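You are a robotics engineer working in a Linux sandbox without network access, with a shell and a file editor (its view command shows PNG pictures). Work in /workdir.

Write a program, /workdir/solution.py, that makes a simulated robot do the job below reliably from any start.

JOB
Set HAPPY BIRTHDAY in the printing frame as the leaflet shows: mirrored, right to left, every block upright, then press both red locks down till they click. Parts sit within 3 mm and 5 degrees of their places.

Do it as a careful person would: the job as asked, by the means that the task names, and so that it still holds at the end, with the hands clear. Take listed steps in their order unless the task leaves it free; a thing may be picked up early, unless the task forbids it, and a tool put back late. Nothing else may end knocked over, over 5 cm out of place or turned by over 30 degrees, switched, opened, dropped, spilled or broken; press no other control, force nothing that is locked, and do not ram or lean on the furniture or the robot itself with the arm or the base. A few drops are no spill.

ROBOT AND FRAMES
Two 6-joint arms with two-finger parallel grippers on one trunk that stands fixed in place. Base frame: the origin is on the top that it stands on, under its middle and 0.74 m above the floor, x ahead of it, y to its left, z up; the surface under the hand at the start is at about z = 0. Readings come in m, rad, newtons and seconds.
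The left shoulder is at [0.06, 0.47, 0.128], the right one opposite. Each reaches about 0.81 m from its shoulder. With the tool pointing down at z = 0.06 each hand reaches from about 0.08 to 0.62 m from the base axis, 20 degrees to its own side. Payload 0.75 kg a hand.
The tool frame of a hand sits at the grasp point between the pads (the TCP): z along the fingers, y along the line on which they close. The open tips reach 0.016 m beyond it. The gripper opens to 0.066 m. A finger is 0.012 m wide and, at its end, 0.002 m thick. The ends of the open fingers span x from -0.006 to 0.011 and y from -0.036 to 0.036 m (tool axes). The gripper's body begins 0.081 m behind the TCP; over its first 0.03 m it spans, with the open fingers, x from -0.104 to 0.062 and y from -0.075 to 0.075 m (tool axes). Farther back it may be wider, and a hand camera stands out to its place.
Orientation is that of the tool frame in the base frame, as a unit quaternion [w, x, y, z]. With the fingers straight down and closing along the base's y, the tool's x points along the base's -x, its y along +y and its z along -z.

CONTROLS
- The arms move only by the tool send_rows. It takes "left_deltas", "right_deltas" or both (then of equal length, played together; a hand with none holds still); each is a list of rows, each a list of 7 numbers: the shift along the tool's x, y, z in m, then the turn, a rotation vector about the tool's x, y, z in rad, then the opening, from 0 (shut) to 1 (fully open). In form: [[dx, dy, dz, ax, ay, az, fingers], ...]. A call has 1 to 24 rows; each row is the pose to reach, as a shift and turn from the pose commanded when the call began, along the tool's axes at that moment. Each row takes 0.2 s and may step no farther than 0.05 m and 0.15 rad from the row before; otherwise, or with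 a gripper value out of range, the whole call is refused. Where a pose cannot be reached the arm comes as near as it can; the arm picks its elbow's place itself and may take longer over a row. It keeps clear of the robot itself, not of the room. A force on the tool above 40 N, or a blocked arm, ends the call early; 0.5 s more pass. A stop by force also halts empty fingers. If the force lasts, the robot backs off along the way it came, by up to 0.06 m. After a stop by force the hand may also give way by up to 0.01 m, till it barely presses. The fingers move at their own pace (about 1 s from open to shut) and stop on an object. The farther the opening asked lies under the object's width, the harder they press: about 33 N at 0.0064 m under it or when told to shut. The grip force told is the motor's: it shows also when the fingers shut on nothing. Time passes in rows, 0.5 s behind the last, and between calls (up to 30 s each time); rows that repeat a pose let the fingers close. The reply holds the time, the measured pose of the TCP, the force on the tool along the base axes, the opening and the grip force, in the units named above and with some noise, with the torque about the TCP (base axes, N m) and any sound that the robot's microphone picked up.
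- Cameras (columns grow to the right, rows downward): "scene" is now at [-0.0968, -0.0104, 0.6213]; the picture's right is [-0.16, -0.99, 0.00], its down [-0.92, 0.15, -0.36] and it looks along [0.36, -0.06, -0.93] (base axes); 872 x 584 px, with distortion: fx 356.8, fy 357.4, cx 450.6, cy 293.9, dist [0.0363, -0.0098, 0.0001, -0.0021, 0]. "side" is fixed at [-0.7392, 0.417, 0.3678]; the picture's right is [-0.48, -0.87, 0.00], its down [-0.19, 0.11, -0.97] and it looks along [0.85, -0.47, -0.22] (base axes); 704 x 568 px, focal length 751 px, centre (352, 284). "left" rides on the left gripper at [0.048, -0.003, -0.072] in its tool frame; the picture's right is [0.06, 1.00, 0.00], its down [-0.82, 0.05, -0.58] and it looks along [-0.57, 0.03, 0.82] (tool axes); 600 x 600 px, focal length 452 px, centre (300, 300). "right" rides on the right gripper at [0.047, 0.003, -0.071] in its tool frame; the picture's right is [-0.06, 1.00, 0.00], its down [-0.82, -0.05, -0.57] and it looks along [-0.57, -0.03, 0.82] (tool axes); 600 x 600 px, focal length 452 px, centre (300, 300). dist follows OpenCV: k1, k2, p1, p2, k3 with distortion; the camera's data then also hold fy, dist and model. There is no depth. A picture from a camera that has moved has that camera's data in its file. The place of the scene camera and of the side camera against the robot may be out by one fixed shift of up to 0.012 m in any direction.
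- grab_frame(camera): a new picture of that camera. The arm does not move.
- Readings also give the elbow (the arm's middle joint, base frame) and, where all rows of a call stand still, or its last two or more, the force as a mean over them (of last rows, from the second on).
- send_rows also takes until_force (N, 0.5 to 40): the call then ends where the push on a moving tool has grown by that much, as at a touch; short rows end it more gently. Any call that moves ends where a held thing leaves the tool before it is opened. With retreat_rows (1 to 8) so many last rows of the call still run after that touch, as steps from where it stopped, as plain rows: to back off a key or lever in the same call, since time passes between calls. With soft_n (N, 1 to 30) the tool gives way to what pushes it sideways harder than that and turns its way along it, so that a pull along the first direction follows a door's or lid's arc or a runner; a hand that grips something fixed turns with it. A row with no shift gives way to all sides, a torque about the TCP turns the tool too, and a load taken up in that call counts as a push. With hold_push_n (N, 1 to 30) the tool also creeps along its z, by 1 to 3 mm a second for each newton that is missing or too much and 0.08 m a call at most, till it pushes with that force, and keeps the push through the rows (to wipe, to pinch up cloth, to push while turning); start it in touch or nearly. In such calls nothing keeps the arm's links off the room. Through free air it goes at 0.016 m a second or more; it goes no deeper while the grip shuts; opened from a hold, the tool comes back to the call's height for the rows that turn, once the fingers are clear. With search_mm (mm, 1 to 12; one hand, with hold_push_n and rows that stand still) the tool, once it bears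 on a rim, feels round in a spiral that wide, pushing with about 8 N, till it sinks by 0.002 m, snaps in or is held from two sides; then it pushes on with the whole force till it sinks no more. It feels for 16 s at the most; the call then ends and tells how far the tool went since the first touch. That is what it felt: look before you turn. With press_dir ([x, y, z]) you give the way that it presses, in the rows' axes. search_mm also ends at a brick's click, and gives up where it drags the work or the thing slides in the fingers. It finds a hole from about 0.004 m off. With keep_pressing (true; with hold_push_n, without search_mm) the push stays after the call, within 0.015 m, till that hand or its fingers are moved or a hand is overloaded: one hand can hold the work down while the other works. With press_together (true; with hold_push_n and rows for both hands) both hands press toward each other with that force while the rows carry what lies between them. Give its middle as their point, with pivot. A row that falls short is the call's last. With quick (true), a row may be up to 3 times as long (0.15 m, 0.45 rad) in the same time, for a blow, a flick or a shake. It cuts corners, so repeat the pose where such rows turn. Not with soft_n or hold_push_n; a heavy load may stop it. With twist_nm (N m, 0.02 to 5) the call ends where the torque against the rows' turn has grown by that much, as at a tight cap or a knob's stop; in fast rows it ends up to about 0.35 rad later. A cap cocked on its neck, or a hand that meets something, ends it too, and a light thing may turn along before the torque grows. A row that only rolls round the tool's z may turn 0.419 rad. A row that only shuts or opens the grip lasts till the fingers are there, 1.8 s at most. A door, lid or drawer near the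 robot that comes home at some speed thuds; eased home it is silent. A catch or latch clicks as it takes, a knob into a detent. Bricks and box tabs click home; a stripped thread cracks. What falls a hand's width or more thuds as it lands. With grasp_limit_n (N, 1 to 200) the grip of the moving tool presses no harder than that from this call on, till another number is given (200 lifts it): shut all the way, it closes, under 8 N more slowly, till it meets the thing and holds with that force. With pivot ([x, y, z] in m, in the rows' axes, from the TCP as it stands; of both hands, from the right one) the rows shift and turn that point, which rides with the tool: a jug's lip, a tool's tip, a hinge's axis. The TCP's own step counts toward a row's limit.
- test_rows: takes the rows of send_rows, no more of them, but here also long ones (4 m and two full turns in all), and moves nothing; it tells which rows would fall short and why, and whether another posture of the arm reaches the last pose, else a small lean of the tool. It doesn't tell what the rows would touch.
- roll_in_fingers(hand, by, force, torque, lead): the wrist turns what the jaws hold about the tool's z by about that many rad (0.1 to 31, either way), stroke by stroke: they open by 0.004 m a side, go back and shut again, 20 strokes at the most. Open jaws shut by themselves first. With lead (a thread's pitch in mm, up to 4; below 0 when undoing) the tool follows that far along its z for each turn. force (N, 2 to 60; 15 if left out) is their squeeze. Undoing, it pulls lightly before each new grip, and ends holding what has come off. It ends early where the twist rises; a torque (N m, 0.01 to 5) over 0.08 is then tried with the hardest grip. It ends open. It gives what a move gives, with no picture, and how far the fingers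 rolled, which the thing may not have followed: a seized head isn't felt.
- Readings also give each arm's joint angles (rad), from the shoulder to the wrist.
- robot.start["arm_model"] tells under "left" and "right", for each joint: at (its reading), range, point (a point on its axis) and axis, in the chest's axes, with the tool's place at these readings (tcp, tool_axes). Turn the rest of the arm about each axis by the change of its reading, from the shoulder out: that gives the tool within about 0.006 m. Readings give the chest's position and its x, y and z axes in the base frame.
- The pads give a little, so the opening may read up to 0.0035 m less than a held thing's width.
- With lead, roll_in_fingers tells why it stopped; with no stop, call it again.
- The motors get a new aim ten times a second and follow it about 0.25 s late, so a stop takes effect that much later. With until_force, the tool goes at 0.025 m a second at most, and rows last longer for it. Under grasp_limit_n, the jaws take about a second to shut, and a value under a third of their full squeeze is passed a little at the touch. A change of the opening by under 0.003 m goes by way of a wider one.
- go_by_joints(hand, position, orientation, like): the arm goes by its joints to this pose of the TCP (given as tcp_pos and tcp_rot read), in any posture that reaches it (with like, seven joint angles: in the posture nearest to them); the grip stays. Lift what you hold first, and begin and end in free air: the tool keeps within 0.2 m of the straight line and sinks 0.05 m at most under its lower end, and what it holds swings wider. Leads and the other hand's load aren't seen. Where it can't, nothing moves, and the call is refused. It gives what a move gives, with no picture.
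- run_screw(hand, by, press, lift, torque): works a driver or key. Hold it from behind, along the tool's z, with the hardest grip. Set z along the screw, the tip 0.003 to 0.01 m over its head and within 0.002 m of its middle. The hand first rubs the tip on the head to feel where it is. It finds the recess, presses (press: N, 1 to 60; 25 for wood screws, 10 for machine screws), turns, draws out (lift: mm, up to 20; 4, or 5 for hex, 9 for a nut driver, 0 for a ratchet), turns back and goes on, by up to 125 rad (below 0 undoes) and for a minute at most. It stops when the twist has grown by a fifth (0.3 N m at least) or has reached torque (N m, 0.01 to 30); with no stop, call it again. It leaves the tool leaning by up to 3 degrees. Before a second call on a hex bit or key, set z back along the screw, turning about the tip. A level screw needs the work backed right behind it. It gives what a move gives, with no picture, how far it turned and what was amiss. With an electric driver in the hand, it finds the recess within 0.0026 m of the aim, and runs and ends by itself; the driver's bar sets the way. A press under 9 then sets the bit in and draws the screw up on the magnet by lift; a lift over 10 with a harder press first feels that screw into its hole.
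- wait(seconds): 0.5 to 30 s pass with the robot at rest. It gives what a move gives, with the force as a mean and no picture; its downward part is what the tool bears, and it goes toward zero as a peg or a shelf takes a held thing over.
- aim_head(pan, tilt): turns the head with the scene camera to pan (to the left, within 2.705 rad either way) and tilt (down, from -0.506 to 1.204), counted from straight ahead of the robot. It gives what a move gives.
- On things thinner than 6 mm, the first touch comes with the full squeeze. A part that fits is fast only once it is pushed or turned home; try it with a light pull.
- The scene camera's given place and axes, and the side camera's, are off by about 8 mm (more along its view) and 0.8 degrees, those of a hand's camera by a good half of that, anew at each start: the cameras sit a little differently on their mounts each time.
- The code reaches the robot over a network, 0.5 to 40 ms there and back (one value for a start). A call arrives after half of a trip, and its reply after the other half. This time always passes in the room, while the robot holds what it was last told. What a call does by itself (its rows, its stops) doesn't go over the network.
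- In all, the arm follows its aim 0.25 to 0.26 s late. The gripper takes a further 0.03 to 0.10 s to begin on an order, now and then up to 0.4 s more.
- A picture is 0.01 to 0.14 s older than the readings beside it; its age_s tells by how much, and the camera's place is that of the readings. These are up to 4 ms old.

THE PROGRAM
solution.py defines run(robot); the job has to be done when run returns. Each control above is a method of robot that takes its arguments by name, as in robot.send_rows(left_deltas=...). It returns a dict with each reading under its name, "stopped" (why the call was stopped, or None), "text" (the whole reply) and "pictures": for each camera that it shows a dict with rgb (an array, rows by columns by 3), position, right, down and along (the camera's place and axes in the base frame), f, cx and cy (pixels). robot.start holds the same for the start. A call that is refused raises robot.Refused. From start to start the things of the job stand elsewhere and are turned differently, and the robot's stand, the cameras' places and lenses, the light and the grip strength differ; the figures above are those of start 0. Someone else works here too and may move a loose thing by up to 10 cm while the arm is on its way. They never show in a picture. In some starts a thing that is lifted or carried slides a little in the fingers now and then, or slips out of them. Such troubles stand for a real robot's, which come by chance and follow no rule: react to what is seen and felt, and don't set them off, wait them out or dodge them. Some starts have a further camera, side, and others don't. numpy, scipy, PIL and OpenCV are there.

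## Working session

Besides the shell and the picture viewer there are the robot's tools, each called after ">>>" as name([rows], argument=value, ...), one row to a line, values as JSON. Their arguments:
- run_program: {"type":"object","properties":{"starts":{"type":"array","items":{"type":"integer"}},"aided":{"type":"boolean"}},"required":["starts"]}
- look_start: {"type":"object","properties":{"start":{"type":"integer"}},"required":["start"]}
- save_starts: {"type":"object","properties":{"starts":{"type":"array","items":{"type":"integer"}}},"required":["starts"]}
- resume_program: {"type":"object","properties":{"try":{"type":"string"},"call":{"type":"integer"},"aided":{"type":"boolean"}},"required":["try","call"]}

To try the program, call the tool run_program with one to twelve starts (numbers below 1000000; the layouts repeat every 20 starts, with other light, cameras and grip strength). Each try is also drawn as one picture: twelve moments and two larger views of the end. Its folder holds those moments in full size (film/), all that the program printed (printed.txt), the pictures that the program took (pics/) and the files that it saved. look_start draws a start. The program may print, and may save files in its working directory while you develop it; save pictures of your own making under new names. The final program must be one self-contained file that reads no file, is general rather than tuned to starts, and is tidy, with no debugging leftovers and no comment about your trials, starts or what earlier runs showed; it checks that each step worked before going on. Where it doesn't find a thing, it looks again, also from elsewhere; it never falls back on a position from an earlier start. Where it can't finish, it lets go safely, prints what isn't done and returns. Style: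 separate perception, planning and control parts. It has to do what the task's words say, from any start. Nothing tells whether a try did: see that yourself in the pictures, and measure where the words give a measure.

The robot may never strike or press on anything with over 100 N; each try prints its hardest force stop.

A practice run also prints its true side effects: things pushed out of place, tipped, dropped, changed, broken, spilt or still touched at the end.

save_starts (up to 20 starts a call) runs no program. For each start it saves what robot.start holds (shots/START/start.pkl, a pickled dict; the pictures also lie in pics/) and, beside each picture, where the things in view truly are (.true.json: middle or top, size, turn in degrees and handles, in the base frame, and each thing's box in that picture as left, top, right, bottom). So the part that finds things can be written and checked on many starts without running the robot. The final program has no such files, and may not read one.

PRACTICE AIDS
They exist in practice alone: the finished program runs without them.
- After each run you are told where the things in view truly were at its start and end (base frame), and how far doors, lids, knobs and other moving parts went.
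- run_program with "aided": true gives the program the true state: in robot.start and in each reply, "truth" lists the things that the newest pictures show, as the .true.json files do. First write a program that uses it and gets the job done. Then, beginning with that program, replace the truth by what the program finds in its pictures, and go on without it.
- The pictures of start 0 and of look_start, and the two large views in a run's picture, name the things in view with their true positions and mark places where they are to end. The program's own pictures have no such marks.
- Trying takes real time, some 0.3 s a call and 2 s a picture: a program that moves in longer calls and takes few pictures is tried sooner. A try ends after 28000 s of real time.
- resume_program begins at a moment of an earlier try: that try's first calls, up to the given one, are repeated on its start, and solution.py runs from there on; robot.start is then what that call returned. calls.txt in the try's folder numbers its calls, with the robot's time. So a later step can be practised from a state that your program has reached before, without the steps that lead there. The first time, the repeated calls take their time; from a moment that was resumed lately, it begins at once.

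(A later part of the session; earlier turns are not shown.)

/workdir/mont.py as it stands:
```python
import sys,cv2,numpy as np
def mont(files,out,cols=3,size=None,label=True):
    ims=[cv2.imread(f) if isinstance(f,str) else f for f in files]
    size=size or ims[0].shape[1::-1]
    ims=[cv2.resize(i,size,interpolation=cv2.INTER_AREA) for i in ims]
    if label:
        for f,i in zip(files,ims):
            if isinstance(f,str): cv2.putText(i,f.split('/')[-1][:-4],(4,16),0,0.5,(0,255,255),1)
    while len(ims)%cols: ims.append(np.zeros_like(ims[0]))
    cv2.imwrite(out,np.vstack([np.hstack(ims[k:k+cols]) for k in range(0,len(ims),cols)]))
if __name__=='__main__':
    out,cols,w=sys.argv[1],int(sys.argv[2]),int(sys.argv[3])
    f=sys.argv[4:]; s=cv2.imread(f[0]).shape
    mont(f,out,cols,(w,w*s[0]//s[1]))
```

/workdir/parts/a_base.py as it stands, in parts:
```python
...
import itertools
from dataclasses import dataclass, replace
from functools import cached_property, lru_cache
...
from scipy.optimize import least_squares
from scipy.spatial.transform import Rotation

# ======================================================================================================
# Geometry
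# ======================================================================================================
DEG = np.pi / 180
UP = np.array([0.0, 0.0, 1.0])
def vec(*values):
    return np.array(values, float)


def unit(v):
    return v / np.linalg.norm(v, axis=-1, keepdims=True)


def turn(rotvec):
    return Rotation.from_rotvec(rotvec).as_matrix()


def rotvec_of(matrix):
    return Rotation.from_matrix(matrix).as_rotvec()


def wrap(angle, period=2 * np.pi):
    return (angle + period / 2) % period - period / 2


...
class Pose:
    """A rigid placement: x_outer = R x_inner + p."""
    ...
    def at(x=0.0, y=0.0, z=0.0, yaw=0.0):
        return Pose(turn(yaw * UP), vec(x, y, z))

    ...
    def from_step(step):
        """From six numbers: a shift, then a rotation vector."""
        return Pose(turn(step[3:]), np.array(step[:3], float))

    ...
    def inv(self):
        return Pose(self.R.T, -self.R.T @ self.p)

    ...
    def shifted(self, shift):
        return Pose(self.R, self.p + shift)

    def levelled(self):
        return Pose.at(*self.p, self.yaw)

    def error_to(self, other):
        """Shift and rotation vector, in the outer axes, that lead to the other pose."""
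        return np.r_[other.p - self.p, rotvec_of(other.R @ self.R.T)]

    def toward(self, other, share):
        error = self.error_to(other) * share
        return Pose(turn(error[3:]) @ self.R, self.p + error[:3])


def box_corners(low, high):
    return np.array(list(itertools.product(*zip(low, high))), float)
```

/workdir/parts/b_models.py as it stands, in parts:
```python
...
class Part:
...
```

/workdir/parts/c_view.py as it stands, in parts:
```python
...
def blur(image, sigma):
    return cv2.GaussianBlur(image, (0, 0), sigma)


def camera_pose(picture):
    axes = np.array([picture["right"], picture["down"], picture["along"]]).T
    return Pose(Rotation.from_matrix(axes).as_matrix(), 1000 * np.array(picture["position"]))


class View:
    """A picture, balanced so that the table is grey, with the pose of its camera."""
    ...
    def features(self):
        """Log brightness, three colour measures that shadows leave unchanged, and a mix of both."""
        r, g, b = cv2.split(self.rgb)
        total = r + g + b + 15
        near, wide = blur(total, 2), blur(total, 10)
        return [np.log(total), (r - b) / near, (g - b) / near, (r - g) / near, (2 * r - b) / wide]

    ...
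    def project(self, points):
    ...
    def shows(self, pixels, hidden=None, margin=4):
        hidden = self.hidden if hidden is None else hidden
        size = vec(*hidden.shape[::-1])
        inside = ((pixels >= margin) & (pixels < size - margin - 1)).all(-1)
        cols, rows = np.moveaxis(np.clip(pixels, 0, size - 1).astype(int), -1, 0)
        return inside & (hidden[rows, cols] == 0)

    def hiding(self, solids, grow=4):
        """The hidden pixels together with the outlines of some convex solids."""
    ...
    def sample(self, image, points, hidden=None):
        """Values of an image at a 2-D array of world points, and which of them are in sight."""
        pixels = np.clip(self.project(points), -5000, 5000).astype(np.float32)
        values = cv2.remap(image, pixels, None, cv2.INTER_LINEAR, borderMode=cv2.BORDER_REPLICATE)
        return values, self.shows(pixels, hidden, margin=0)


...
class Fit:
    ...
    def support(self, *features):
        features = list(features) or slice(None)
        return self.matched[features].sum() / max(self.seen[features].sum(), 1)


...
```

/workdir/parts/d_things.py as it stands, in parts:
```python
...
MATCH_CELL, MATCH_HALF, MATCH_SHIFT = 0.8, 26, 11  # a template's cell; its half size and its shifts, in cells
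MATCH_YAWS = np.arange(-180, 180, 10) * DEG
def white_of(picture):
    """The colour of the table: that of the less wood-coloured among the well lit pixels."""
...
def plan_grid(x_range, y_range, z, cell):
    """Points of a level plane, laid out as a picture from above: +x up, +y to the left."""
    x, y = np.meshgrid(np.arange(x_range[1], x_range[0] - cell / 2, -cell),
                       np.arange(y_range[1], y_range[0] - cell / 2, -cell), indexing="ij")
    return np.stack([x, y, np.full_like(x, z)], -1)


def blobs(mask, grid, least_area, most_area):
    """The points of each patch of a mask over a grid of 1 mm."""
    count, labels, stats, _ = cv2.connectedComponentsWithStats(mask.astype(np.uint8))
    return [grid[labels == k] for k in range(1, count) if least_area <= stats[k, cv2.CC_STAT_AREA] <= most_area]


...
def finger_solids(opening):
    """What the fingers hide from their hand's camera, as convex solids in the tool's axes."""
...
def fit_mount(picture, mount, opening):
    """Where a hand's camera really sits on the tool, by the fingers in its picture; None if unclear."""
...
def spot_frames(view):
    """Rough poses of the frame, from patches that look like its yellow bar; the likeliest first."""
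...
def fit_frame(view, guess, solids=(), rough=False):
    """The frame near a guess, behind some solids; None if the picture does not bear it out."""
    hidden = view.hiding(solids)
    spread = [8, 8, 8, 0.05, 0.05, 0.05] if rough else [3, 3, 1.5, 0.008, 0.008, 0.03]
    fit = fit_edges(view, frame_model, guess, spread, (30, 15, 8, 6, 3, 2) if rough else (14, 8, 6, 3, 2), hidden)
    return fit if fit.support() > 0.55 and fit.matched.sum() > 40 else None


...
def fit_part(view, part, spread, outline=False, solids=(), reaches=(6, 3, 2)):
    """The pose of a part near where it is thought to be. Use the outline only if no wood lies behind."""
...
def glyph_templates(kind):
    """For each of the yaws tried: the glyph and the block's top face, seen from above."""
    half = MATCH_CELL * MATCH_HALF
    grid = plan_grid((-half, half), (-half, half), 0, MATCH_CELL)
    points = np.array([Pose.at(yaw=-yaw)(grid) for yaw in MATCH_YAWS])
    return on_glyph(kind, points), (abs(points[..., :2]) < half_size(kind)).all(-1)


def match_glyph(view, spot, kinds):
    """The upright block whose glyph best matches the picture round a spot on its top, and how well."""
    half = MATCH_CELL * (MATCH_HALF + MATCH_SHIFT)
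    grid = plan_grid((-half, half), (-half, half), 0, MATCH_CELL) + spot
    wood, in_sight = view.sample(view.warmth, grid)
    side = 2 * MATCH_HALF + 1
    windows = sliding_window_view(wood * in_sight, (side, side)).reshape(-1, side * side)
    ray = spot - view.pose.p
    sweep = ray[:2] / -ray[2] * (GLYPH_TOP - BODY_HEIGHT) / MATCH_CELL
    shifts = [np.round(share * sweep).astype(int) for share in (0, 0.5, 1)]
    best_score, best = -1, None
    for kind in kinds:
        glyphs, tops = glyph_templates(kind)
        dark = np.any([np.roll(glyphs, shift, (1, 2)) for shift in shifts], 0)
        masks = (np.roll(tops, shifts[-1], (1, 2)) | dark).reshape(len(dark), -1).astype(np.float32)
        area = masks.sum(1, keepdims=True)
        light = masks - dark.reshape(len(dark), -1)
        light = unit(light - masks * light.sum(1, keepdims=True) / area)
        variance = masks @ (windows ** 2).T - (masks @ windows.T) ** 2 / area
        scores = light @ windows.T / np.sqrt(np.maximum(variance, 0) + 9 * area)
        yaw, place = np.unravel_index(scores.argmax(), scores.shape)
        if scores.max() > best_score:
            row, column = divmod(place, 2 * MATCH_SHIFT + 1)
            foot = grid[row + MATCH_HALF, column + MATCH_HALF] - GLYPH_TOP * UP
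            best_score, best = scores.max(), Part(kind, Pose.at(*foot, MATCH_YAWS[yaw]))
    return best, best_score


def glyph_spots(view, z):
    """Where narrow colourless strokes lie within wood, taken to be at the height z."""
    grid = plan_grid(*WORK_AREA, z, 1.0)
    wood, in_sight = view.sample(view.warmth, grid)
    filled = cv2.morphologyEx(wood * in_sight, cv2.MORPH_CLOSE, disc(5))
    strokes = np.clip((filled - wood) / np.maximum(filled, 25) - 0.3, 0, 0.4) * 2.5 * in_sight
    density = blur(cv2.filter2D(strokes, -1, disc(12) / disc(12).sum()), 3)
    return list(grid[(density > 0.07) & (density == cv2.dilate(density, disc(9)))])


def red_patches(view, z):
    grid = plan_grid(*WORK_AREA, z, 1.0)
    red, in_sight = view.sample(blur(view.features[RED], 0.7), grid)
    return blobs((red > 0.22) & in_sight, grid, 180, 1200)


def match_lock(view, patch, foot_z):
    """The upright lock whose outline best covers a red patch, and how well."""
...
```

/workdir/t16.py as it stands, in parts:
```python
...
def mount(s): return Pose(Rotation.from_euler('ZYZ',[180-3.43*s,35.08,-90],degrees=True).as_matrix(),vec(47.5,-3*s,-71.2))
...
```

View /workdir/v/a.png

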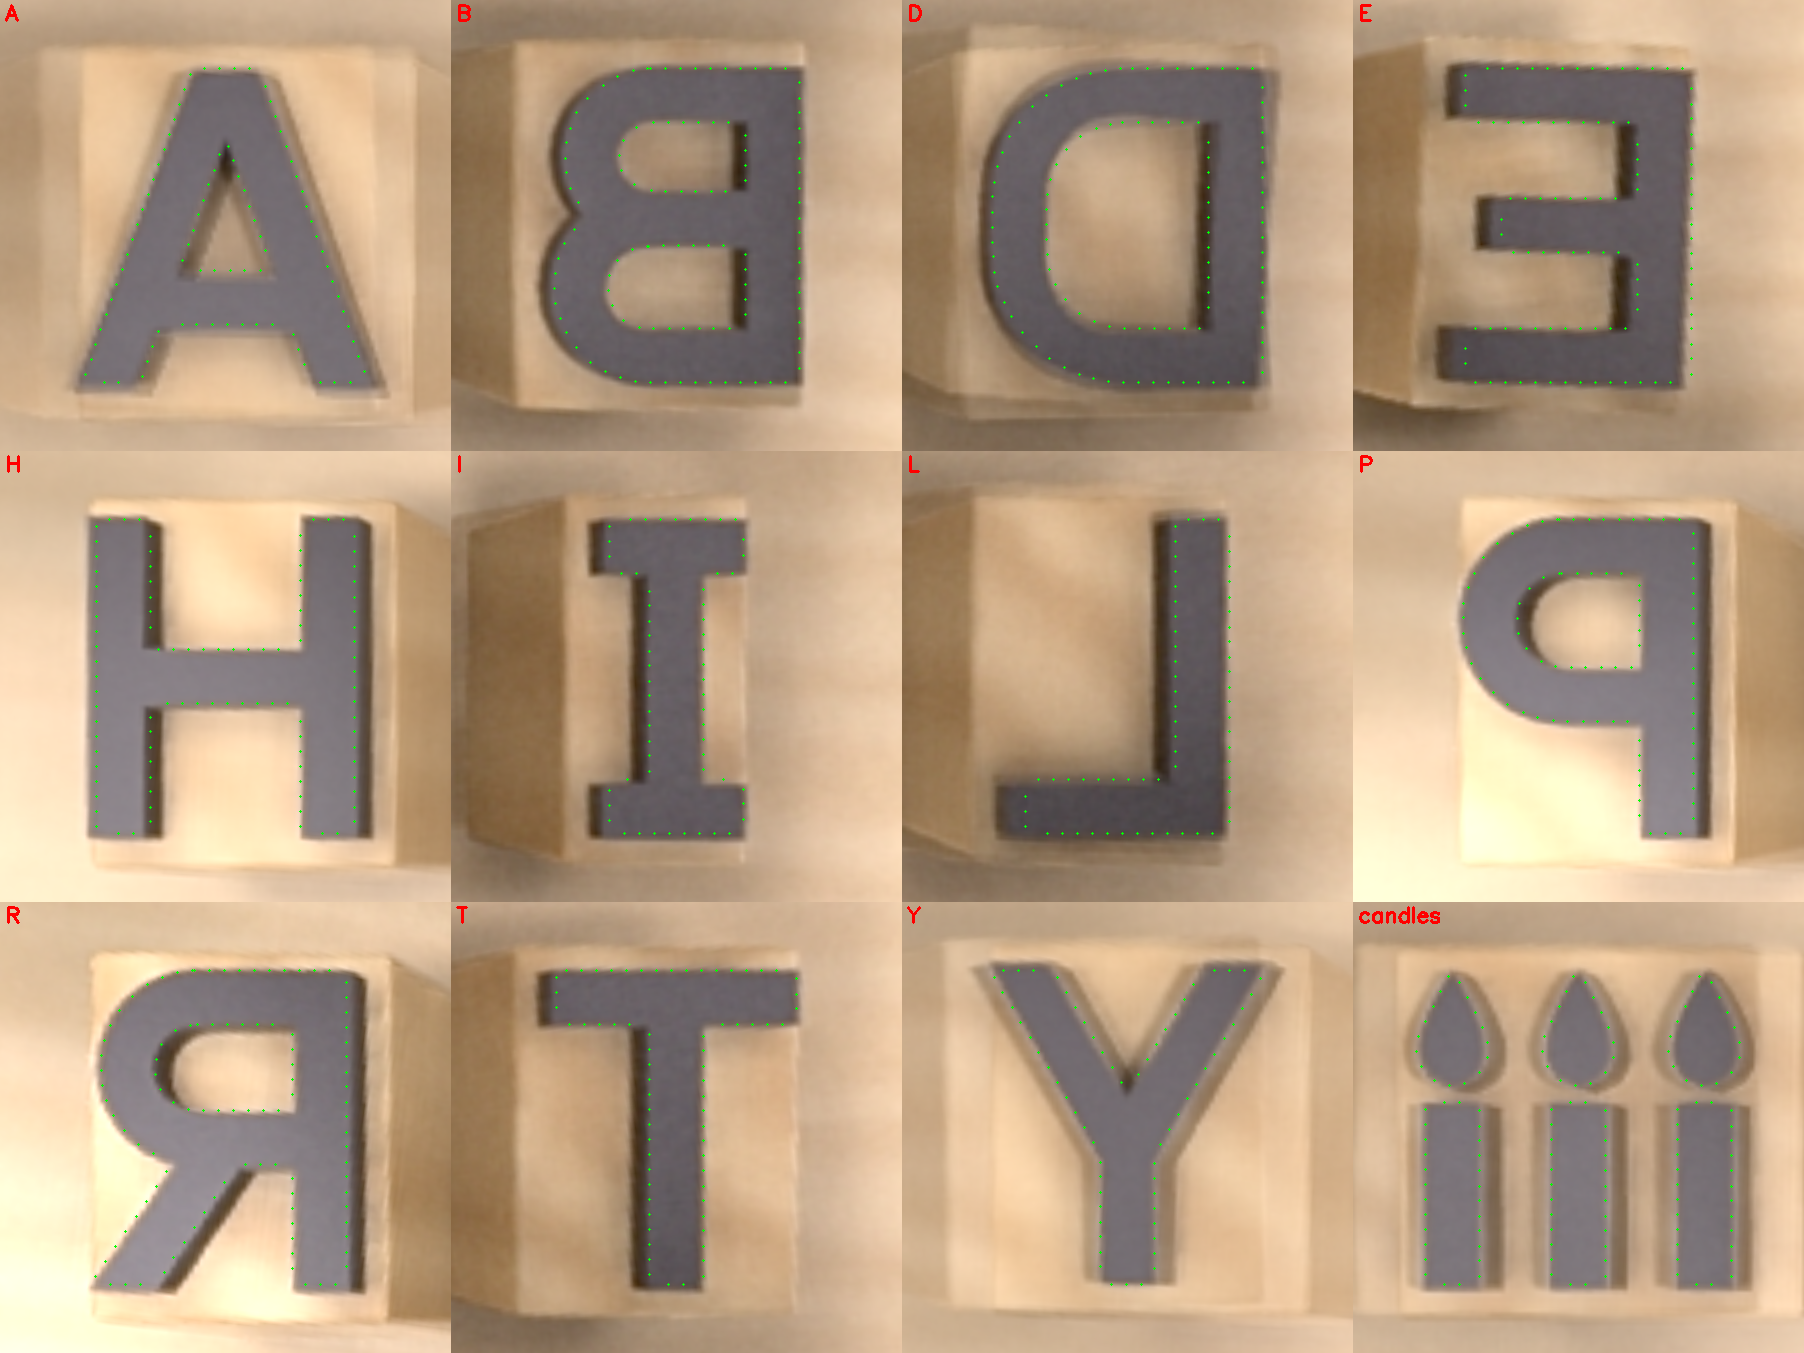

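```bash
cd /workdir; python3 - <<'E'
import pickle,numpy as np
d=pickle.load(open('shots/0/start.pkl','rb'))
for s in('left','right'):print(np.round(d['arm_model'][s]['range'],2).tolist(),d['arm_model'][s]['at'])
print(d['text'][:300]);print({k:type(v).__name__ for k,v in d.items()})
E
cat > parts/e_body.py <<'E'

# ======================================================================================================
# Perception: where the hands really are
# ======================================================================================================

JOINTS = [0, 1, 3, 4, 5, 6]  # the robot lists a seventh that it doesn't have


def read_tool(reading, side):
    w, x, y, z = reading[f"{side}_tcp_rot"]
    return Pose(Rotation.from_quat([x, y, z, w]).as_matrix(), 1000 * np.array(reading[f"{side}_tcp_pos"]))


class Chain:
    """The joints of an arm as the robot describes them."""

    def __init__(self, start, side):
        model, chest = start["arm_model"][side], np.array(start["chest position"])
        self.zero = np.array(model["at"])[JOINTS]
        self.limits = np.array(model["range"])[JOINTS].T
        self.axes = unit(np.array(model["axis"])[JOINTS])
        self.points = 1000 * (np.array(model["point"])[JOINTS] + chest)
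        self.tool = Pose(turn(rotvec_of(np.array(model["tool_axes"]).T)), 1000 * (np.array(model["tcp"]) + chest))

    def forward(self, joints):
        """The tool's pose and its Jacobian."""
        link, axes, points = Pose.at(), [], []
        for axis, point, R in zip(self.axes, self.points, turn(self.axes * (joints - self.zero)[:, None])):
            axes.append(link.R @ axis)
            points.append(link(point))
            link = link @ Pose(R, point - R @ point)
        tool = link @ self.tool
        return tool, np.hstack([np.cross(axes, tool.p - points), axes]).T

    def inverse(self, goal, joints):
        """The joint angles for a pose, in the posture nearest to the given ones."""
        for _ in range(40):
            tool, jacobian = self.forward(joints)
            step = np.linalg.lstsq(jacobian, tool.error_to(goal), rcond=None)[0]
            joints = joints + step * min(1.0, 0.4 / max(abs(step).max(), 1e-9))
            if abs(step).max() < 1e-4:
                break
        return joints


@dataclass
class Body:
    """An arm as it truly is: its joints are off their readings, and its camera off its mount."""
    chain: Chain
    mount: Pose
    offsets: np.ndarray = field(default_factory=lambda: np.zeros(6))
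    flange: Pose = Pose.at()

    def tool(self, joints):
        return self.chain.forward(joints + self.offsets)[0] @ self.flange

    def joints_for(self, tool, near):
        return self.chain.inverse(tool @ self.flange.inv, near + self.offsets) - self.offsets


def calibrate(body, sightings):
    """The body and the frame's pose that explain some sightings of the frame, and the worst misfit.

    A sighting holds the joint readings, the frame's pose as the camera saw it and that fit's information.
    """
    spread = np.r_[0.008, 0.02, 0.02, [0.04] * 3, [0.7] * 3, [0.002] * 3, 100, 100, 1]
    noise = np.diag(np.r_[[0.12] * 3, [0.0008] * 3] ** 2)
    weights = [np.linalg.cholesky(np.linalg.inv(np.linalg.inv(information + 1e-3 * np.eye(6)) + noise)).T
               for _, _, information in sightings]
    first = body.tool(sightings[0][0]) @ body.mount @ sightings[0][1]

    def unpack(x):
        frame = Pose.at(first.p[0] + x[12], first.p[1] + x[13], 0, first.yaw + x[14])
        return replace(body, offsets=x[:6], flange=Pose.from_step(x[6:12])), frame

    def misfits(x):
        trial, frame = unpack(x)
        return np.array([(frame.inv @ trial.tool(joints) @ trial.mount @ seen).step for joints, seen, _ in sightings])

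    def residuals(x):
        return np.concatenate([w @ miss for w, miss in zip(weights, misfits(x))] + [x / spread])

    best = least_squares(residuals, np.zeros(15), x_scale=spread).x
    return *unpack(best), np.linalg.norm(misfits(best)[:, :3], axis=1).max()
E
sed -i 's/from dataclasses import dataclass, replace/from dataclasses import dataclass, field, replace/' parts/a_base.py
cat > parts/f_plan.py <<'E'

# ======================================================================================================
# Planning
# ======================================================================================================

GRIP_HEIGHT = 10.5  # of the fingers' ends over a part's foot: they stay clear of the frame when it is set
CARRY_HEIGHT = 44.0  # of a carried part's foot: over all that stands on the trays and in the frame
ENTRY_GAP = 3.5  # between a block and its neighbour as it is lowered


@dataclass(eq=False)
class Slot:
    """A place in the frame, and the part that has been set there (its pose in the frame's axes)."""
    kind: str
    row: int
    place: Pose
    part: Part = None


def lay_out():
    """The slots in the order of the leaflet: the far row, the near row, then the locks."""
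    blocks, locks = [], []
    for row, kinds in enumerate(ROWS):
        end = -CHANNEL_HALF[1]
        for kind in kinds:
            blocks.append(Slot(kind, row, Pose.at(ROW_X[row], end + WIDTHS[kind] / 2, FRAME_FLOOR)))
            end += WIDTHS[kind]
        locks.append(Slot(LOCK, row, Pose.at(ROW_X[row], (end + CHANNEL_HALF[1]) / 2, FRAME_FLOOR)))
    return blocks + locks


def hand_down(x, y, z, yaw):
    """A tool pose with the fingers pointing down and the camera toward the heading yaw."""
    return Pose.at(x, y, z, yaw) @ Pose(np.diag([1.0, -1.0, -1.0]), np.zeros(3))


def grip_on(kind, sign):
    """The tool in a part's axes. It closes across the part's depth, with the camera toward its own arm.

    On a narrow part the pads sit to the left, so that they don't reach over the neighbour on the right.
    """
    aside = max(0.0, 8.5 - WIDTHS[kind] / 2)
    return hand_down(0, aside, GRIP_HEIGHT, sign * 90 * DEG) @ Pose.at(*-PAD_END)


def viewpoint(spot, height, heading):
    """A tool pose at some height from which the camera has a spot in plain sight, ahead of the fingers."""
    back = 0.35 * (height + 71 - spot[2]) - 47
    return hand_down(spot[0] + back * np.cos(heading), spot[1] + back * np.sin(heading), height, heading)


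def calibration_poses(frame, sign):
    """Tool poses round the frame that differ enough to tell the joints' errors apart."""
    views = ((0, 45, 150, 0), (25, -30, 95, 14), (-25, 5, 70, -14), (15, 75, 80, -8))
    return [frame @ hand_down(x, sign * y, z, sign * (90 + yaw) * DEG) for x, y, z, yaw in views]


def search_spots(scene):
    """Spots that cover all that is wood-coloured or red in the scene picture, bar the frame's marks."""
    grid = plan_grid((30, 300), (-380, 380), 12, 1.0)
    wood, red, yellow, light = (scene.sample(blur(scene.features[k], 1), grid)[0] for k in (WOOD, RED, YELLOW, LIGHT))
    spots = []
    for points in blobs((wood > 0.07) & ((yellow < 0.15) | (red > 0.2)) & (light > 4.8), grid, 200, np.inf):
        centred = points - points.mean(0)
        along = centred @ np.linalg.svd(centred, full_matrices=False)[2][0]
        spots += [band.mean(0) for band in np.array_split(points[np.argsort(along)], int(np.ptp(along) // 100) + 1)]
    return spots
E
cat > parts/g_arm.py <<'E'

# ======================================================================================================
# Control
# ======================================================================================================

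TRAVEL, GENTLE, CREEP = 30.0, 12.0, 4.0  # the longest step of a row
MOST_ROWS = 24
SAG = vec(0, 10, 0, 0, 18, 0) / 1000  # how far the joints come to rest from their commands, at first guess
STICTION = vec(6, 12, 8, 2, 2.5, 5) / 1000  # how far a command must lead a joint before that follows
NEGLIGIBLE = vec(0.7, 0.8, 0.8, 2, 2, 4) / 1000


class Setback(Exception):
    """A step didn't work; the text says what was found."""


class Slack:
    """Learns how each soft joint trails its command: by its sag, and by its stiction against the motion."""

    def __init__(self):
        self.state = np.c_[SAG, STICTION]
        self.covariance = np.array([np.diag([0.01, 0.3 * s]) ** 2 for s in STICTION])

    def command(self, joints, directions):
        return joints - self.state[:, 0] + self.state[:, 1] * directions

    def learn(self, commanded, reached, directions, distance):
        """Update by a move through free air; a joint that wasn't driven tells nothing."""
        self.covariance[:, 0, 0] += (3e-5 * distance) ** 2 + 0.0005 ** 2
        self.covariance[:, 1, 1] += 0.0002 ** 2
        for k in np.flatnonzero(directions):
            h, covariance = vec(1, -directions[k]), self.covariance[k]
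            gain = covariance @ h / (h @ covariance @ h + 0.001 ** 2)
            self.state[k] += gain * (reached[k] - commanded[k] - h @ self.state[k])
            self.covariance[k] = covariance - np.outer(gain, h @ covariance)
        self.state[:, 1] = np.clip(self.state[:, 1], 0.3 * STICTION, 2.5 * STICTION)


class Arm:
    """One arm with its gripper and camera. Poses are those of the true tool, as far as that is known."""

    def __init__(self, robot, side):
        self.robot, self.side, self.sign = robot, side, 1 if side == "left" else -1
        self.chain = Chain(robot.start, side)
        self.read_mount = read_tool(robot.start, side).inv @ camera_pose(robot.start["pictures"][side])
        self.body = Body(self.chain, self.read_mount)
        self.slack = Slack()
        self.white = np.ones(3)
        self.joints = self.chain.zero
        self.take_reading(robot.start)
        self.commanded = self.chain.forward(self.joints - SAG)[0]
        self.opening = self.width

    @property
    def tool(self):
        return self.body.tool(self.joints)

    @property
    def heading(self):
        """The way that the camera stands out from the tool when this arm works."""
        return self.sign * 90 * DEG

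    def take_reading(self, reading):
        self.reading = reading
        self.width = 1000 * reading[f"{self.side}_gripper_width"]
        self.joints = self.chain.inverse(read_tool(reading, self.side), self.joints)

    def snap(self):
        picture = self.robot.grab_frame(camera=self.side)["pictures"][self.side]
        self.joints = self.chain.inverse(camera_pose(picture) @ self.read_mount.inv, self.joints)
        return picture

    def view_of(self, picture):
        view = View(picture, self.tool @ self.body.mount, self.white)
        view.hidden = view.hiding([self.tool(solid) for solid in finger_solids(self.width)], grow=6)
        return view

    def look(self):
        return self.view_of(self.snap())

    def send(self, poses, **options):
        """Command some poses, one a row. Returns why the robot stopped early, or None."""
        for first in range(0, len(poses), MOST_ROWS):
            batch = poses[first:first + MOST_ROWS]
            steps = [(self.commanded.inv @ pose).step for pose in batch]
            rows = [[*step[:3] / 1000, *step[3:], min(self.opening / FULL_OPENING, 1.0)] for step in steps]
            self.take_reading(self.robot.send_rows(**{f"{self.side}_deltas": np.array(rows).tolist()}, **options))
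            self.commanded = batch[-1]
            if self.reading["stopped"]:
                print("STOPPED", self.reading["stopped"], self.reading["text"])  # dev
                self.commanded = self.chain.forward(self.slack.command(self.joints, 0))[0]
                return self.reading["stopped"]
        return None

    def move(self, *goals, pace=TRAVEL, touching=False, **options):
        """Go through some poses in straight lines, with every joint led by its slack."""
        start, joints, poses = self.tool, self.joints, []
        origin, before = start, joints  # dev
        distance = 0.0
        for goal in goals:
            error = start.error_to(goal)
            length = max(np.linalg.norm(error[:3]), 300 * np.linalg.norm(error[3:]))
            shares = np.sin(np.linspace(0, np.pi / 2, int(np.pi / 2 * length / pace) + 2)) ** 2
            for share, stride in zip(shares[1:], np.diff(shares)):
                previous, joints = joints, self.body.joints_for(start.toward(goal, share), joints)
                directions = np.sign(joints - previous) * (abs(joints - previous) > stride * NEGLIGIBLE)
                command = self.slack.command(joints, directions)
                poses.append(self.chain.forward(command)[0])
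            start, distance = goal, distance + length
        stopped = self.send(poses + poses[-1:], **options)
        if not stopped and not touching:
            self.slack.learn(command, self.joints, directions, distance)
        TRACE.append(dict(side=self.side, before=before, want=joints, command=command, got=self.joints, directions=directions, state=self.slack.state.copy(), touching=touching, pace=pace, distance=distance, error=goal.error_to(self.tool), force=self.reading[self.side + "_force"], moment=self.reading[self.side + "_moment"], goal=goal.p, call=self.robot.count))  # dev
        return stopped

    def settle(self, goal, tolerance, tries=5):
        """Nudge the hand till it is at the goal. The tolerance is in the tool's axes. True if it got there."""
        for attempt in range(tries + 1):
            miss = (goal.inv @ self.tool).step
            if (abs(miss[:3]) < tolerance).all() and np.linalg.norm(miss[3:]) < 1.0 * DEG:
                note("settled", attempt, miss[:3], miss[3:] / DEG)  # dev
                return True
            if attempt < tries:
                self.move(goal, pace=CREEP)
        note("NOT settled", miss[:3], miss[3:] / DEG)  # dev
        return False

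    def set_opening(self, opening, **options):
        self.opening = opening
        return self.send([self.commanded], **options)
E
cat > parts/h_job.py <<'E'

# ======================================================================================================
# The job
# ======================================================================================================

GRIP_FORCE = 20.0
APPROACH_OPENING = 44.0


def rest_pose(sign):
    return hand_down(190, sign * 330, 190, sign * 90 * DEG)


class Job:
    def __init__(self, robot):
        self.robot = robot
        self.arms = [Arm(robot, "left"), Arm(robot, "right")]
        self.slots = lay_out()
        self.frames = {}
        self.loose = []

    def scene(self):
        picture = self.robot.grab_frame(camera="scene")["pictures"]["scene"]
        return View(picture, white=white_of(picture))

    def set_solids(self, frame):
        return [frame(slot.part.corners) for slot in self.slots if slot.part]

    def prepare(self):
        for arm in self.arms:
            arm.opening = FULL_OPENING
            here = arm.tool
            arm.move(Pose(here.R, vec(200, arm.sign * max(330, abs(here.p[1])), max(here.p[2], 220))), rest_pose(arm.sign))
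        scene = self.scene()
        frame, spots = spot_frames(scene)[0], search_spots(scene)
        note("scene", frame.p, frame.yaw / DEG, spots)  # dev
        for arm in self.arms:
            pictures = [arm.snap()]
            arm.white = white_of(pictures[0])
            shots = []
            for pose in calibration_poses(frame, arm.sign):
                arm.move(pose)
                pictures.append(arm.snap())
                shots.append((arm.joints, pictures[-1]))
                if len(shots) == 1:
                    arm.white = white_of(pictures[-1])
            mounts = [fit_mount(picture, arm.read_mount, arm.width) for picture in pictures]
            note("mounts", [m and arm.read_mount.error_to(m)[:3] for m in mounts])  # dev
            arm.body.mount = Pose.from_step(np.median([(m @ arm.read_mount.inv).step for m in mounts if m], 0)) @ arm.read_mount
            sightings, now = [], arm.joints
            for joints, picture in shots:
                arm.joints = joints
                view = arm.view_of(picture)
                fit = fit_frame(view, self.frames[arm] if sightings else spot_frames(view)[0], rough=True)
                sightings.append((joints, view.pose.inv @ fit.pose, fit.information))
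                arm.body, self.frames[arm], misfit = calibrate(arm.body, sightings)
                note("calib", fit.support(), arm.body.offsets / DEG, arm.body.flange.p, self.frames[arm].p, self.frames[arm].yaw / DEG, misfit)  # dev
            arm.joints = now
            for spot in spots:
                if spot[1] * arm.sign > 0:
                    arm.move(arm.tool.shifted(UP * max(0, 100 - arm.tool.p[2])), viewpoint(spot, 150, arm.heading))
                    self.survey(arm)

    def survey(self, arm):
        view = arm.look()
        for part in find_parts(view):
            note("saw", part.kind, part.pose.p, part.pose.yaw / DEG)  # dev
            self.loose = [old for old in self.loose if np.linalg.norm(old.pose.p - part.pose.p) > 12] + [part]

    def pick(self, arm, part):
        grip = grip_on(part.kind, arm.sign)
        arm.opening = APPROACH_OPENING
        above = (part.pose.levelled() @ grip).shifted(40 * UP)
        arm.move(arm.tool.shifted(UP * max(0, 70 - arm.tool.p[2])), above)
        view = arm.look()
        seen = locate(view, part)
        note("pick", part.kind, seen.pose.p - part.pose.p, seen.pose.p, seen.pose.yaw / DEG)  # dev
        goal = Pose.at(*seen.pose.p[:2], TRAY_TOP, seen.pose.yaw) @ grip
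        arm.move(goal.shifted(22 * UP), goal, pace=GENTLE)
        arm.settle(goal, (1.0, 1.5, 0.8))
        held = arm.tool.inv @ goal @ grip.inv
        arm.set_opening(0, grasp_limit_n=GRIP_FORCE)
        note("width", arm.width, arm.reading[arm.side + "_grasp_force"], held.p)  # dev
        self.loose.remove(part)
        arm.move(goal.shifted((CARRY_HEIGHT - TRAY_TOP) * UP), pace=GENTLE)
        return Pose(held.R, held.p * (1, 0, 1))

    def observe(self, arm, kind, held):
        view, tool = arm.look(), arm.tool
        fit = fit_part(view, Part(kind, tool @ held), [0.7, 2, 2, 0.1, 0.02, 0.03], outline=True, reaches=(14, 8, 4, 2))
        frame = fit_frame(view, self.frames[arm], self.set_solids(self.frames[arm]) + [Part(kind, fit.pose).corners])
        note("  held", fit.support(BARE), fit.support(WOOD, RED), degs((held.inv @ tool.inv @ fit.pose).step), "frame", frame and (frame.support(), frame.matched.sum(), degs((self.frames[arm].inv @ frame.pose).step)))  # dev
        if frame:
            self.frames[arm] = frame.pose
        note("  in frame", degs((self.frames[arm].inv @ fit.pose).step))  # dev
        return tool.inv @ fit.pose

    def place(self, arm, slot, held):
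        def tool_for(aside, z):
            return self.frames[arm] @ Pose.at(slot.place.p[0], slot.place.p[1] + aside, z) @ held.inv

        gap = 0 if slot.kind == LOCK else ENTRY_GAP
        arm.move(tool_for(gap, CARRY_HEIGHT))
        held = self.observe(arm, slot.kind, held)
        arm.move(tool_for(gap, 34), pace=GENTLE)
        arm.settle(tool_for(gap, 34), (0.6 if slot.kind == LOCK else 1.5, 1.0, 2))
        arm.move(tool_for(gap, 19.5), pace=CREEP)
        arm.settle(tool_for(gap, 19.5), (1.0, 0.5, 1.2))
        held = self.observe(arm, slot.kind, held)
        arm.move(tool_for(gap, FRAME_FLOOR + 0.7), pace=CREEP, touching=True)
        held = self.observe(arm, slot.kind, held)
        if slot.kind != LOCK:
            arm.move(tool_for(-1.0, FRAME_FLOOR + 0.7), pace=CREEP, touching=True)
            held = self.observe(arm, slot.kind, held)
        slot.part = Part(slot.kind, self.frames[arm].inv @ arm.tool @ held)
        arm.set_opening(34)
        arm.move(arm.tool.shifted(40 * UP), pace=GENTLE)
        view = arm.look()
        frame = fit_frame(view, self.frames[arm], self.set_solids(self.frames[arm]))
        if frame:
            self.frames[arm] = frame.pose
        fit = fit_part(view, Part(slot.kind, self.frames[arm] @ slot.part.pose), [1, 2, 1, 0.02, 0.02, 0.03])
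        slot.part = Part(slot.kind, self.frames[arm].inv @ fit.pose)
        note("SET", slot.kind, fit.support(), degs((slot.place.inv @ slot.part.pose).step), frame and frame.support())  # dev

    def work(self):
        self.prepare()
        for slot in self.slots:
            part = min((p for p in self.loose if p.kind == slot.kind), key=lambda p: p.pose.p[1])
            arm = self.arms[0 if part.pose.p[1] > 0 else 1]
            other = self.arms[1 if part.pose.p[1] > 0 else 0]
            if other.tool.p[1] * other.sign < 250:
                other.move(other.tool.shifted(30 * UP), rest_pose(other.sign))
            self.place(arm, slot, self.pick(arm, part))
        for arm in self.arms:
            arm.move(rest_pose(arm.sign))


def run(robot):
    Job(robot).work()
E
cat >> parts/d_things.py <<'E'


def in_plain_sight(view, spot):
    """Whether a part at this spot would be seen whole, and steeply enough to read."""
    return unit(view.pose.p - spot)[2] > 0.7 and view.shows(view.project(spot + box_corners((-13, -13, 0), (13, 13, 0)))).all()


def read_block(view, spot, kinds):
    """The block under a spot and how sure that is: the best matches of the kinds are tried on the edges."""
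    matches = sorted((match_glyph(view, spot, kind) for kind in kinds), key=lambda match: -match[1])
    tried = []
    for part, score in matches[:3]:
        fit = fit_part(view, part, [1.5, 1.5, 2.5, 0.005, 0.005, 0.1], reaches=(5, 3, 2))
        tried.append((Part(part.kind, fit.pose), (2 * score + fit.support()) / 3))
    return max(tried, key=lambda match: match[1])


def read_lock(view, patch):
    part, _ = match_lock(view, patch, TRAY_TOP)
    fit = fit_part(view, part, [3, 3, 2, 0.005, 0.005, 0.2], reaches=(10, 6, 3, 2))
    return Part(LOCK, Pose.at(*fit.pose.p, wrap(fit.pose.yaw, np.pi))), fit.support()


def find_parts(view):
    found = [read_block(view, spot, STROKES) for spot in glyph_spots(view, TRAY_TOP + GLYPH_TOP) if in_plain_sight(view, spot)]
    found += [read_lock(view, patch) for patch in red_patches(view, TRAY_TOP + 10) if in_plain_sight(view, patch.mean(0))]
    note([(p.kind, round(float(s), 2)) for p, s in found])  # dev
    for part, _ in found:
        if part.kind in "HI":
            part.pose = Pose.at(*part.pose.p, wrap(part.pose.yaw, np.pi))
    return [part for part, score in found if score > 0.72]


def locate(view, part):
    if part.kind == LOCK:
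        seen, score = read_lock(view, min(red_patches(view, TRAY_TOP + 10), key=lambda p: np.linalg.norm(p.mean(0) - part.middle)))
    else:
        seen, score = read_block(view, np.r_[part.pose.p[:2], TRAY_TOP + GLYPH_TOP], [part.kind])
        if part.kind in "HI":
            seen.pose = Pose.at(*seen.pose.p, wrap(seen.pose.yaw, np.pi))
    note("locate", score)  # dev
    return seen
E
python3 - <<'E'
s=open('/workdir/parts/d_things.py').read()
a=s.index('def match_glyph');b=s.index('def glyph_spots')
s=s[:a]+'''def match_glyph(view, spot, kind):
    """The upright block of a kind that best matches the picture round a spot on its top, and how well."""
    half, side = MATCH_CELL * (MATCH_HALF + MATCH_SHIFT), 2 * MATCH_HALF + 1
    grid = plan_grid((-half, half), (-half, half), 0, MATCH_CELL) + spot
    wood, in_sight = view.sample(view.warmth, grid)
    windows = sliding_window_view(wood * in_sight, (side, side)).reshape(-1, side * side).T
    ray = spot - view.pose.p
    sweep = ray[:2] / -ray[2] * (GLYPH_TOP - BODY_HEIGHT) / MATCH_CELL
    shifts = [np.round(share * sweep).astype(int) for share in (0, 0.5, 1)]
    glyphs, tops = glyph_templates(kind)
    dark = np.any([np.roll(glyphs, shift, (1, 2)) for shift in shifts], 0)
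    masks = (np.roll(tops, shifts[-1], (1, 2)) | dark).reshape(len(dark), -1).astype(np.float32)
    area = masks.sum(1, keepdims=True)
    light = masks - dark.reshape(len(dark), -1)
    light = unit(light - masks * light.sum(1, keepdims=True) / area)
    variance = masks @ windows ** 2 - (masks @ windows) ** 2 / area
    scores = light @ windows / np.sqrt(np.maximum(variance, 0) + 9 * area)
    yaw, place = np.unravel_index(scores.argmax(), scores.shape)
    row, column = divmod(place, 2 * MATCH_SHIFT + 1)
    foot = grid[row + MATCH_HALF, column + MATCH_HALF] - GLYPH_TOP * UP
    return Part(kind, Pose.at(*foot, MATCH_YAWS[yaw])), scores.max()


'''+s[b:]
open('/workdir/parts/d_things.py','w').write(s)
E
cat > devshim.py <<'E'


# ---- development only
import pickle as _pk, traceback as _tb
TRACE, CALLS = [], []
np.set_printoptions(precision=2, suppress=True, linewidth=250)
def degs(s): return np.r_[s[:3], s[3:] / DEG]
def _fmt(a):
    if isinstance(a, (float, np.floating)): return "%.2f" % a
    if isinstance(a, np.ndarray): return "[" + " ".join("%.1f" % x for x in a.ravel()) + "]"
    if isinstance(a, (list, tuple)): return "(" + " ".join(_fmt(x) for x in a) + ")"
    return str(a)
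NOTES = []
def note(*a):
    NOTES.append("%d: " % len(CALLS) + " ".join(_fmt(x) for x in a))
    if globals().get("ECHO"): print(NOTES[-1])
class Recorder:
    def __init__(s, robot): s._r = robot; s.start = robot.start; s.Refused = robot.Refused; s.count = 0
    def __getattr__(s, name):
        def call(**kw):
            try: r = getattr(s._r, name)(**kw)
            except s.Refused as e:
                CALLS.append((name, kw, dict(refused=str(e)))); raise
            s.count += 1
            keep = dict(r)
            if keep.get("pictures"): keep["pictures"] = {k: {**p, "rgb": cv2.imencode(".png", p["rgb"])[1]} for k, p in keep["pictures"].items()} if not globals().get("ECHO") else None
            CALLS.append((name, kw, keep)); return r
        return call
_run = run
def run(robot):
    try: _run(Recorder(robot))
    except Exception: _tb.print_exc(); print(_tb.format_exc()[-1500:])
    if not globals().get("ECHO"):
        _pk.dump(dict(start=dict(robot.start), calls=CALLS, trace=TRACE), open("rec.pkl", "wb")); open("notes.txt", "w").write("\n".join(NOTES) + "\n")
E
cat > build.py <<'E'
import glob,sys
src=''.join(open(f).read()+('\n' if 0 else '') for f in sorted(glob.glob('/workdir/parts/[a-y]_*.py')))
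src=src.replace('\n\n# =====','\n\n\n# =====').replace('\n\n\n\n# =====','\n\n\n# =====').replace('import Rotation\n\n\n','import Rotation\n\n')
if 'final' in sys.argv: src=''.join(l for l in src.splitlines(True) if not l.rstrip().endswith('# dev'))
else: src+=open('/workdir/devshim.py').read()
for a in sys.argv[1:]:
    if a.endswith('.py'): src+='\n'+open(a).read()
open('/workdir/solution.py','w').write(src);compile(src,'s','exec');print(len(src.splitlines()),'lines')
E
cat > dev.py <<'E'
import pickle,glob,json,time,sys,os
for f in sorted(glob.glob('/workdir/parts/[a-y]_*.py'))+['/workdir/devshim.py']:exec(compile(open(f).read(),f,'exec'))
ECHO=True
from mont import mont
def bgr(v,g=1.):return np.clip(v.rgb[...,::-1]*g,0,255).astype(np.uint8).copy()
def dots(im,v,P,c=(0,255,0),r=1):
    for p in v.project(P):cv2.circle(im,tuple(np.round(np.clip(p,-9999,9999)*16).astype(int)),int(16*r),c,-1,cv2.LINE_AA,4)
class End(BaseException):pass
class Replay:
    class Refused(Exception):pass
    def __init__(s,run,stop=10**9):
        d=pickle.load(open(glob.glob(f'/workdir/runs/{run}/rec.pkl')[0],'rb'));s.start=d['start'];s.calls=d['calls'];s.k=0;s.stop=stop
    def __getattr__(s,name):
        def call(**kw):
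            if s.k>=min(len(s.calls),s.stop):raise End
            n,k,r=s.calls[s.k]
            if n!=name or k.get('camera')!=kw.get('camera'):print('replay diverged at',s.k,n,name);raise End
            s.k+=1
            if 'refused' in r:raise s.Refused(r['refused'])
            r=dict(r)
            if r.get('pictures'):r['pictures']={c:{**p,'rgb':cv2.imdecode(p['rgb'],1)} for c,p in r['pictures'].items()}
            return r
        return call
E
python3 build.py; cat > t19.py <<'E'
exec(open('dev.py').read())
# dry run of the motion code on an ideal arm
d=pickle.load(open('shots/0/start.pkl','rb'))
class Fake:
    start=d;count=0;Refused=Exception
    def send_rows(s,**k):
        r=np.array(k.get('left_deltas',k.get('right_deltas')));dd=np.diff(np.vstack([np.zeros(7),r]),axis=0);print(len(r),np.linalg.norm(dd[:,:3],axis=1).max(),np.linalg.norm(dd[:,3:6],axis=1).max());return dict(d,stopped=None)
for side in('left','right'):
    a=Arm(Fake(),side);print(degs(a.read_mount.step),degs(a.commanded.step));a.move(rest_pose(a.sign));print(TRACE[-1]['want'])
    for p in calibration_poses(Pose.at(160),a.sign):print(a.body.joints_for(p,TRACE[-1]['want']))
E
python3 t19.py
```

```text
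[[-3.05, 3.05], [-1.82, 1.22], [0.0, 0.0], [0.03, 3.11], [-3.05, 3.05], [-1.83, 2.2], [-3.05, 3.05]] [-0.00209, -0.06737, 0.0, 1.64009, -0.00052, 1.5886, -0.00506]
[[-3.05, 3.05], [-1.82, 1.22], [0.0, 0.0], [0.03, 3.11], [-3.05, 3.05], [-1.83, 2.2], [-3.05, 3.05]] [0.04852, -0.16284, 0.0, 1.72037, -0.0014, 1.60291, 0.04712]
time: 0.0
left_tcp_pos: [0.3954, 0.4708, 0.2311]
left_tcp_rot: [-0.01, 0.001, 1.0, 0.0]
left_force: [-0.3, -0.1, -0.4]
left_moment: [-0.01, -0.02, 0.01]
left_gripper_width: 0.0661
left_grasp_force: 0.1
left_joint angles: [-0.002, -0.068, 0.0, 1.641, 0.0, 1.588, -0.005]
left_elbow: [0.0991, 0.4701, 0
{'stopped': 'NoneType', 'text': 'str', 'time': 'float', 'left_tcp_pos': 'list', 'left_tcp_rot': 'list', 'left_force': 'list', 'left_moment': 'list', 'left_gripper_width': 'float', 'left_grasp_force': 'float', 'left_joint angles': 'list', 'left_elbow': 'list', 'right_tcp_pos': 'list', 'right_tcp_rot': 'list', 'right_force': 'list', 'right_moment': 'list', 'right_gripper_width': 'float', 'right_grasp_force': 'float', 'right_joint angles': 'list', 'right_elbow': 'list', 'chest position': 'list', 'chest axes': 'list', 'head pan, tilt': 'list', 'pictures': 'dict', 'arm_model': 'dict'}
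1156 lines
[ 47.12  -3.29 -70.77 -28.04 -26.48  83.63] [397.95 470.8  234.44   0.18 179.54   0.01]
24 0.016076266386708466 0.09850672724220576
2 0.0009997949556599035 0.006185058355251254
[ 0.82 -0.56  2.21 -0.    1.49 -0.75]
[ 1.34  0.28  1.45 -0.    1.4  -0.23]
[ 1.33  0.6   1.12  0.    1.42 -0.  ]
[ 1.41  0.47  1.44 -0.    1.23 -0.4 ]
[ 1.29  0.27  1.72 -0.    1.15 -0.42]
[ 48.09   3.26 -71.35 -26.74 -28.56  90.21] [ 368.68 -455.28  241.06   -0.    179.43   -0.06]
24 0.014259731068468144 0.09856638102047602
2 0.0008774940971107278 0.006192716526974827
[ 0.82 -0.56  2.21 -0.    1.49 -0.75]
[ 1.34  0.28  1.46 -0.    1.4  -0.23]
[ 1.33  0.6   1.13  0.    1.41 -0.  ]
[ 1.41  0.47  1.44 -0.    1.23 -0.41]
[ 1.29  0.27  1.72 -0.    1.15 -0.42]
```

```bash
cd /workdir; cat > t20.py <<'E'
exec(open('dev.py').read())
def mount(s): return Pose(Rotation.from_euler('ZYZ',[180-3.43*s,35.08,-90],degrees=True).as_matrix(),vec(47.5,-3*s,-71.2))
for side,s in(('left',1),('right',-1)):
  X=[]
  for i in range(20):
    d=pickle.load(open(f'shots/{i}/start.pkl','rb'));X.append(degs((read_tool(d,side).inv@camera_pose(d['pictures'][side])@mount(s).inv).step))
  print(side,'starts',np.mean(X,0),np.std(X,0))
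  for run in(0,3):
    L=pickle.load(open(f'runs/003_start{run}/log.pkl','rb'))
    X=[degs((read_tool(e['r'],side).inv@camera_pose(e['pic'])@mount(s).inv).step) for e in L if e['kind']=='pic' and e['side']==side]
    print(side,run,np.median(X,0),np.std(X,0),degs((read_tool(L[0]['r'],side).inv@camera_pose(L[0]['r']['pictures'][side])@mount(s).inv).step))
print(L[5]['r'],{k:v for k,v in L[5].get('pic',L[4].get('pic',{})).items() if k!='rgb'})
E
python3 t20.py
```

```text
left starts [ 0.02  0.1   0.36 -0.   -0.04  0.01] [0.57 0.42 0.26 0.06 0.07 0.05]
left 0 [-0.65  0.49  0.27  0.06 -0.07  0.05] [0.16 0.34 0.14 0.05 0.06 0.03] [-0.4  -0.36  0.42  0.04 -0.01  0.02]
left 3 [ 0.6   0.34  0.3  -0.01 -0.01  0.  ] [0.33 0.23 0.15 0.04 0.05 0.05] [-0.3   0.72  0.21  0.01 -0.02 -0.04]
right starts [ 0.08 -0.22 -0.3  -0.01 -0.03  0.01] [0.47 0.41 0.14 0.07 0.05 0.04]
right 0 [-0.27  0.25 -0.28 -0.03  0.07  0.02] [0.32 0.14 0.13 0.05 0.05 0.05] [ 0.65  0.12 -0.12  0.1   0.05  0.02]
right 3 [ 0.42 -0.1  -0.32  0.03 -0.05  0.  ] [0.19 0.23 0.15 0.05 0.04 0.05] [ 0.04 -0.5  -0.13 -0.07 -0.08  0.05]
{'stopped': None, 'text': "time: 3.5\nleft_tcp_pos: [0.3015, 0.4515, 0.2231]\nleft_tcp_rot: [-0.009, 0.001, 1.0, 0.0]\nleft_force: [1.6, 0.4, 1.3]\nleft_mean force: [2.55, -0.06, 1.04]\nleft_moment: [0.05, 0.03, 0.03]\nleft_gripper_width: 0.0461\nleft_grasp_force: 0.1\nleft_joint angles: [0.075, -0.374, 0.0, 1.967, 0.002, 1.567, 0.073]\nleft_elbow: [0.006, 0.4739, 0.4288]\nright_tcp_pos: [0.2621, -0.3947, 0.2371]\nright_tcp_rot: [-0.007, -0.002, 1.0, -0.004]\nright_force: [0.8, 0.0, -0.1]\nright_mean force: [0.57, -0.14, -0.02]\nright_moment: [0.0, 0.0, 0.07]\nright_gripper_width: 0.0659\nright_grasp_force: 0.1\nright_joint angles: [0.36, -0.463, 0.0, 1.988, -0.002, 1.634, 0.354]\nright_elbow: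 [-0.016, -0.4979, 0.4232]\nleft joints allow a turn about the tool's z of: [3.142, -2.967]\nchest position: [-0.0001, 0.0, 0.1279]\nchest axes: [[1.0, 0.0, 0.0], [0.0, 1.0, 0.0], [0.0, 0.0, 1.0]]\nhead pan, tilt: [0.091, 1.182]", 'time': 3.5, 'left_tcp_pos': [0.3015, 0.4515, 0.2231], 'left_tcp_rot': [-0.009, 0.001, 1.0, 0.0], 'left_force': [1.6, 0.4, 1.3], 'left_mean force': [2.55, -0.06, 1.04], 'left_moment': [0.05, 0.03, 0.03], 'left_gripper_width': 0.0461, 'left_grasp_force': 0.1, 'left_joint angles': [0.075, -0.374, 0.0, 1.967, 0.002, 1.567, 0.073], 'left_elbow': [0.006, 0.4739, 0.4288], 'right_tcp_pos': [0.2621, -0.3947, 0.2371], 'right_tcp_rot': [-0.007, -0.002, 1.0, -0.004], 'right_force': [0.8, 0.0, -0.1], 'right_mean force': [0.57, -0.14, -0.02], 'right_moment': [0.0, 0.0, 0.07], 'right_gripper_width': 0.0659, 'right_grasp_force': 0.1, 'right_joint angles': [0.36, -0.463, 0.0, 1.988, -0.002, 1.634, 0.354], 'right_elbow': [-0.016, -0.4979, 0.4232], "left joints allow a turn about the tool's z of": [3.142, -2.967], 'chest position': [-0.0001, 0.0, 0.1279], 'chest axes': [[1.0, 0.0, 0.0], [0.0, 1.0, 0.0], [0.0, 0.0, 1.0]], 'head pan, tilt': [0.091, 1.182]} {'position': array([0.26, 0.45, 0.29]), 'right': array([-0.06,  1.  ,  0.  ]), 'down': array([0.83, 0.05, 0.56]), 'along': array([ 0.56,  0.03, -0.83]), 'f': 451.5, 'cx': 300.0, 'cy': 300.0, 'age_s': 0.105}
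```

```bash
cd /workdir; python3 - <<'E'
s=open('parts/g_arm.py').read()
s=s.replace('''        picture = self.robot.grab_frame(camera=self.side)["pictures"][self.side]
        self.joints = self.chain.inverse(camera_pose(picture) @ self.read_mount.inv, self.joints)
        return picture
''','''        return self.robot.grab_frame(camera=self.side)["pictures"][self.side]
''')
open('parts/g_arm.py','w').write(s)
E
python3 build.py
```

```text
1154 lines
```

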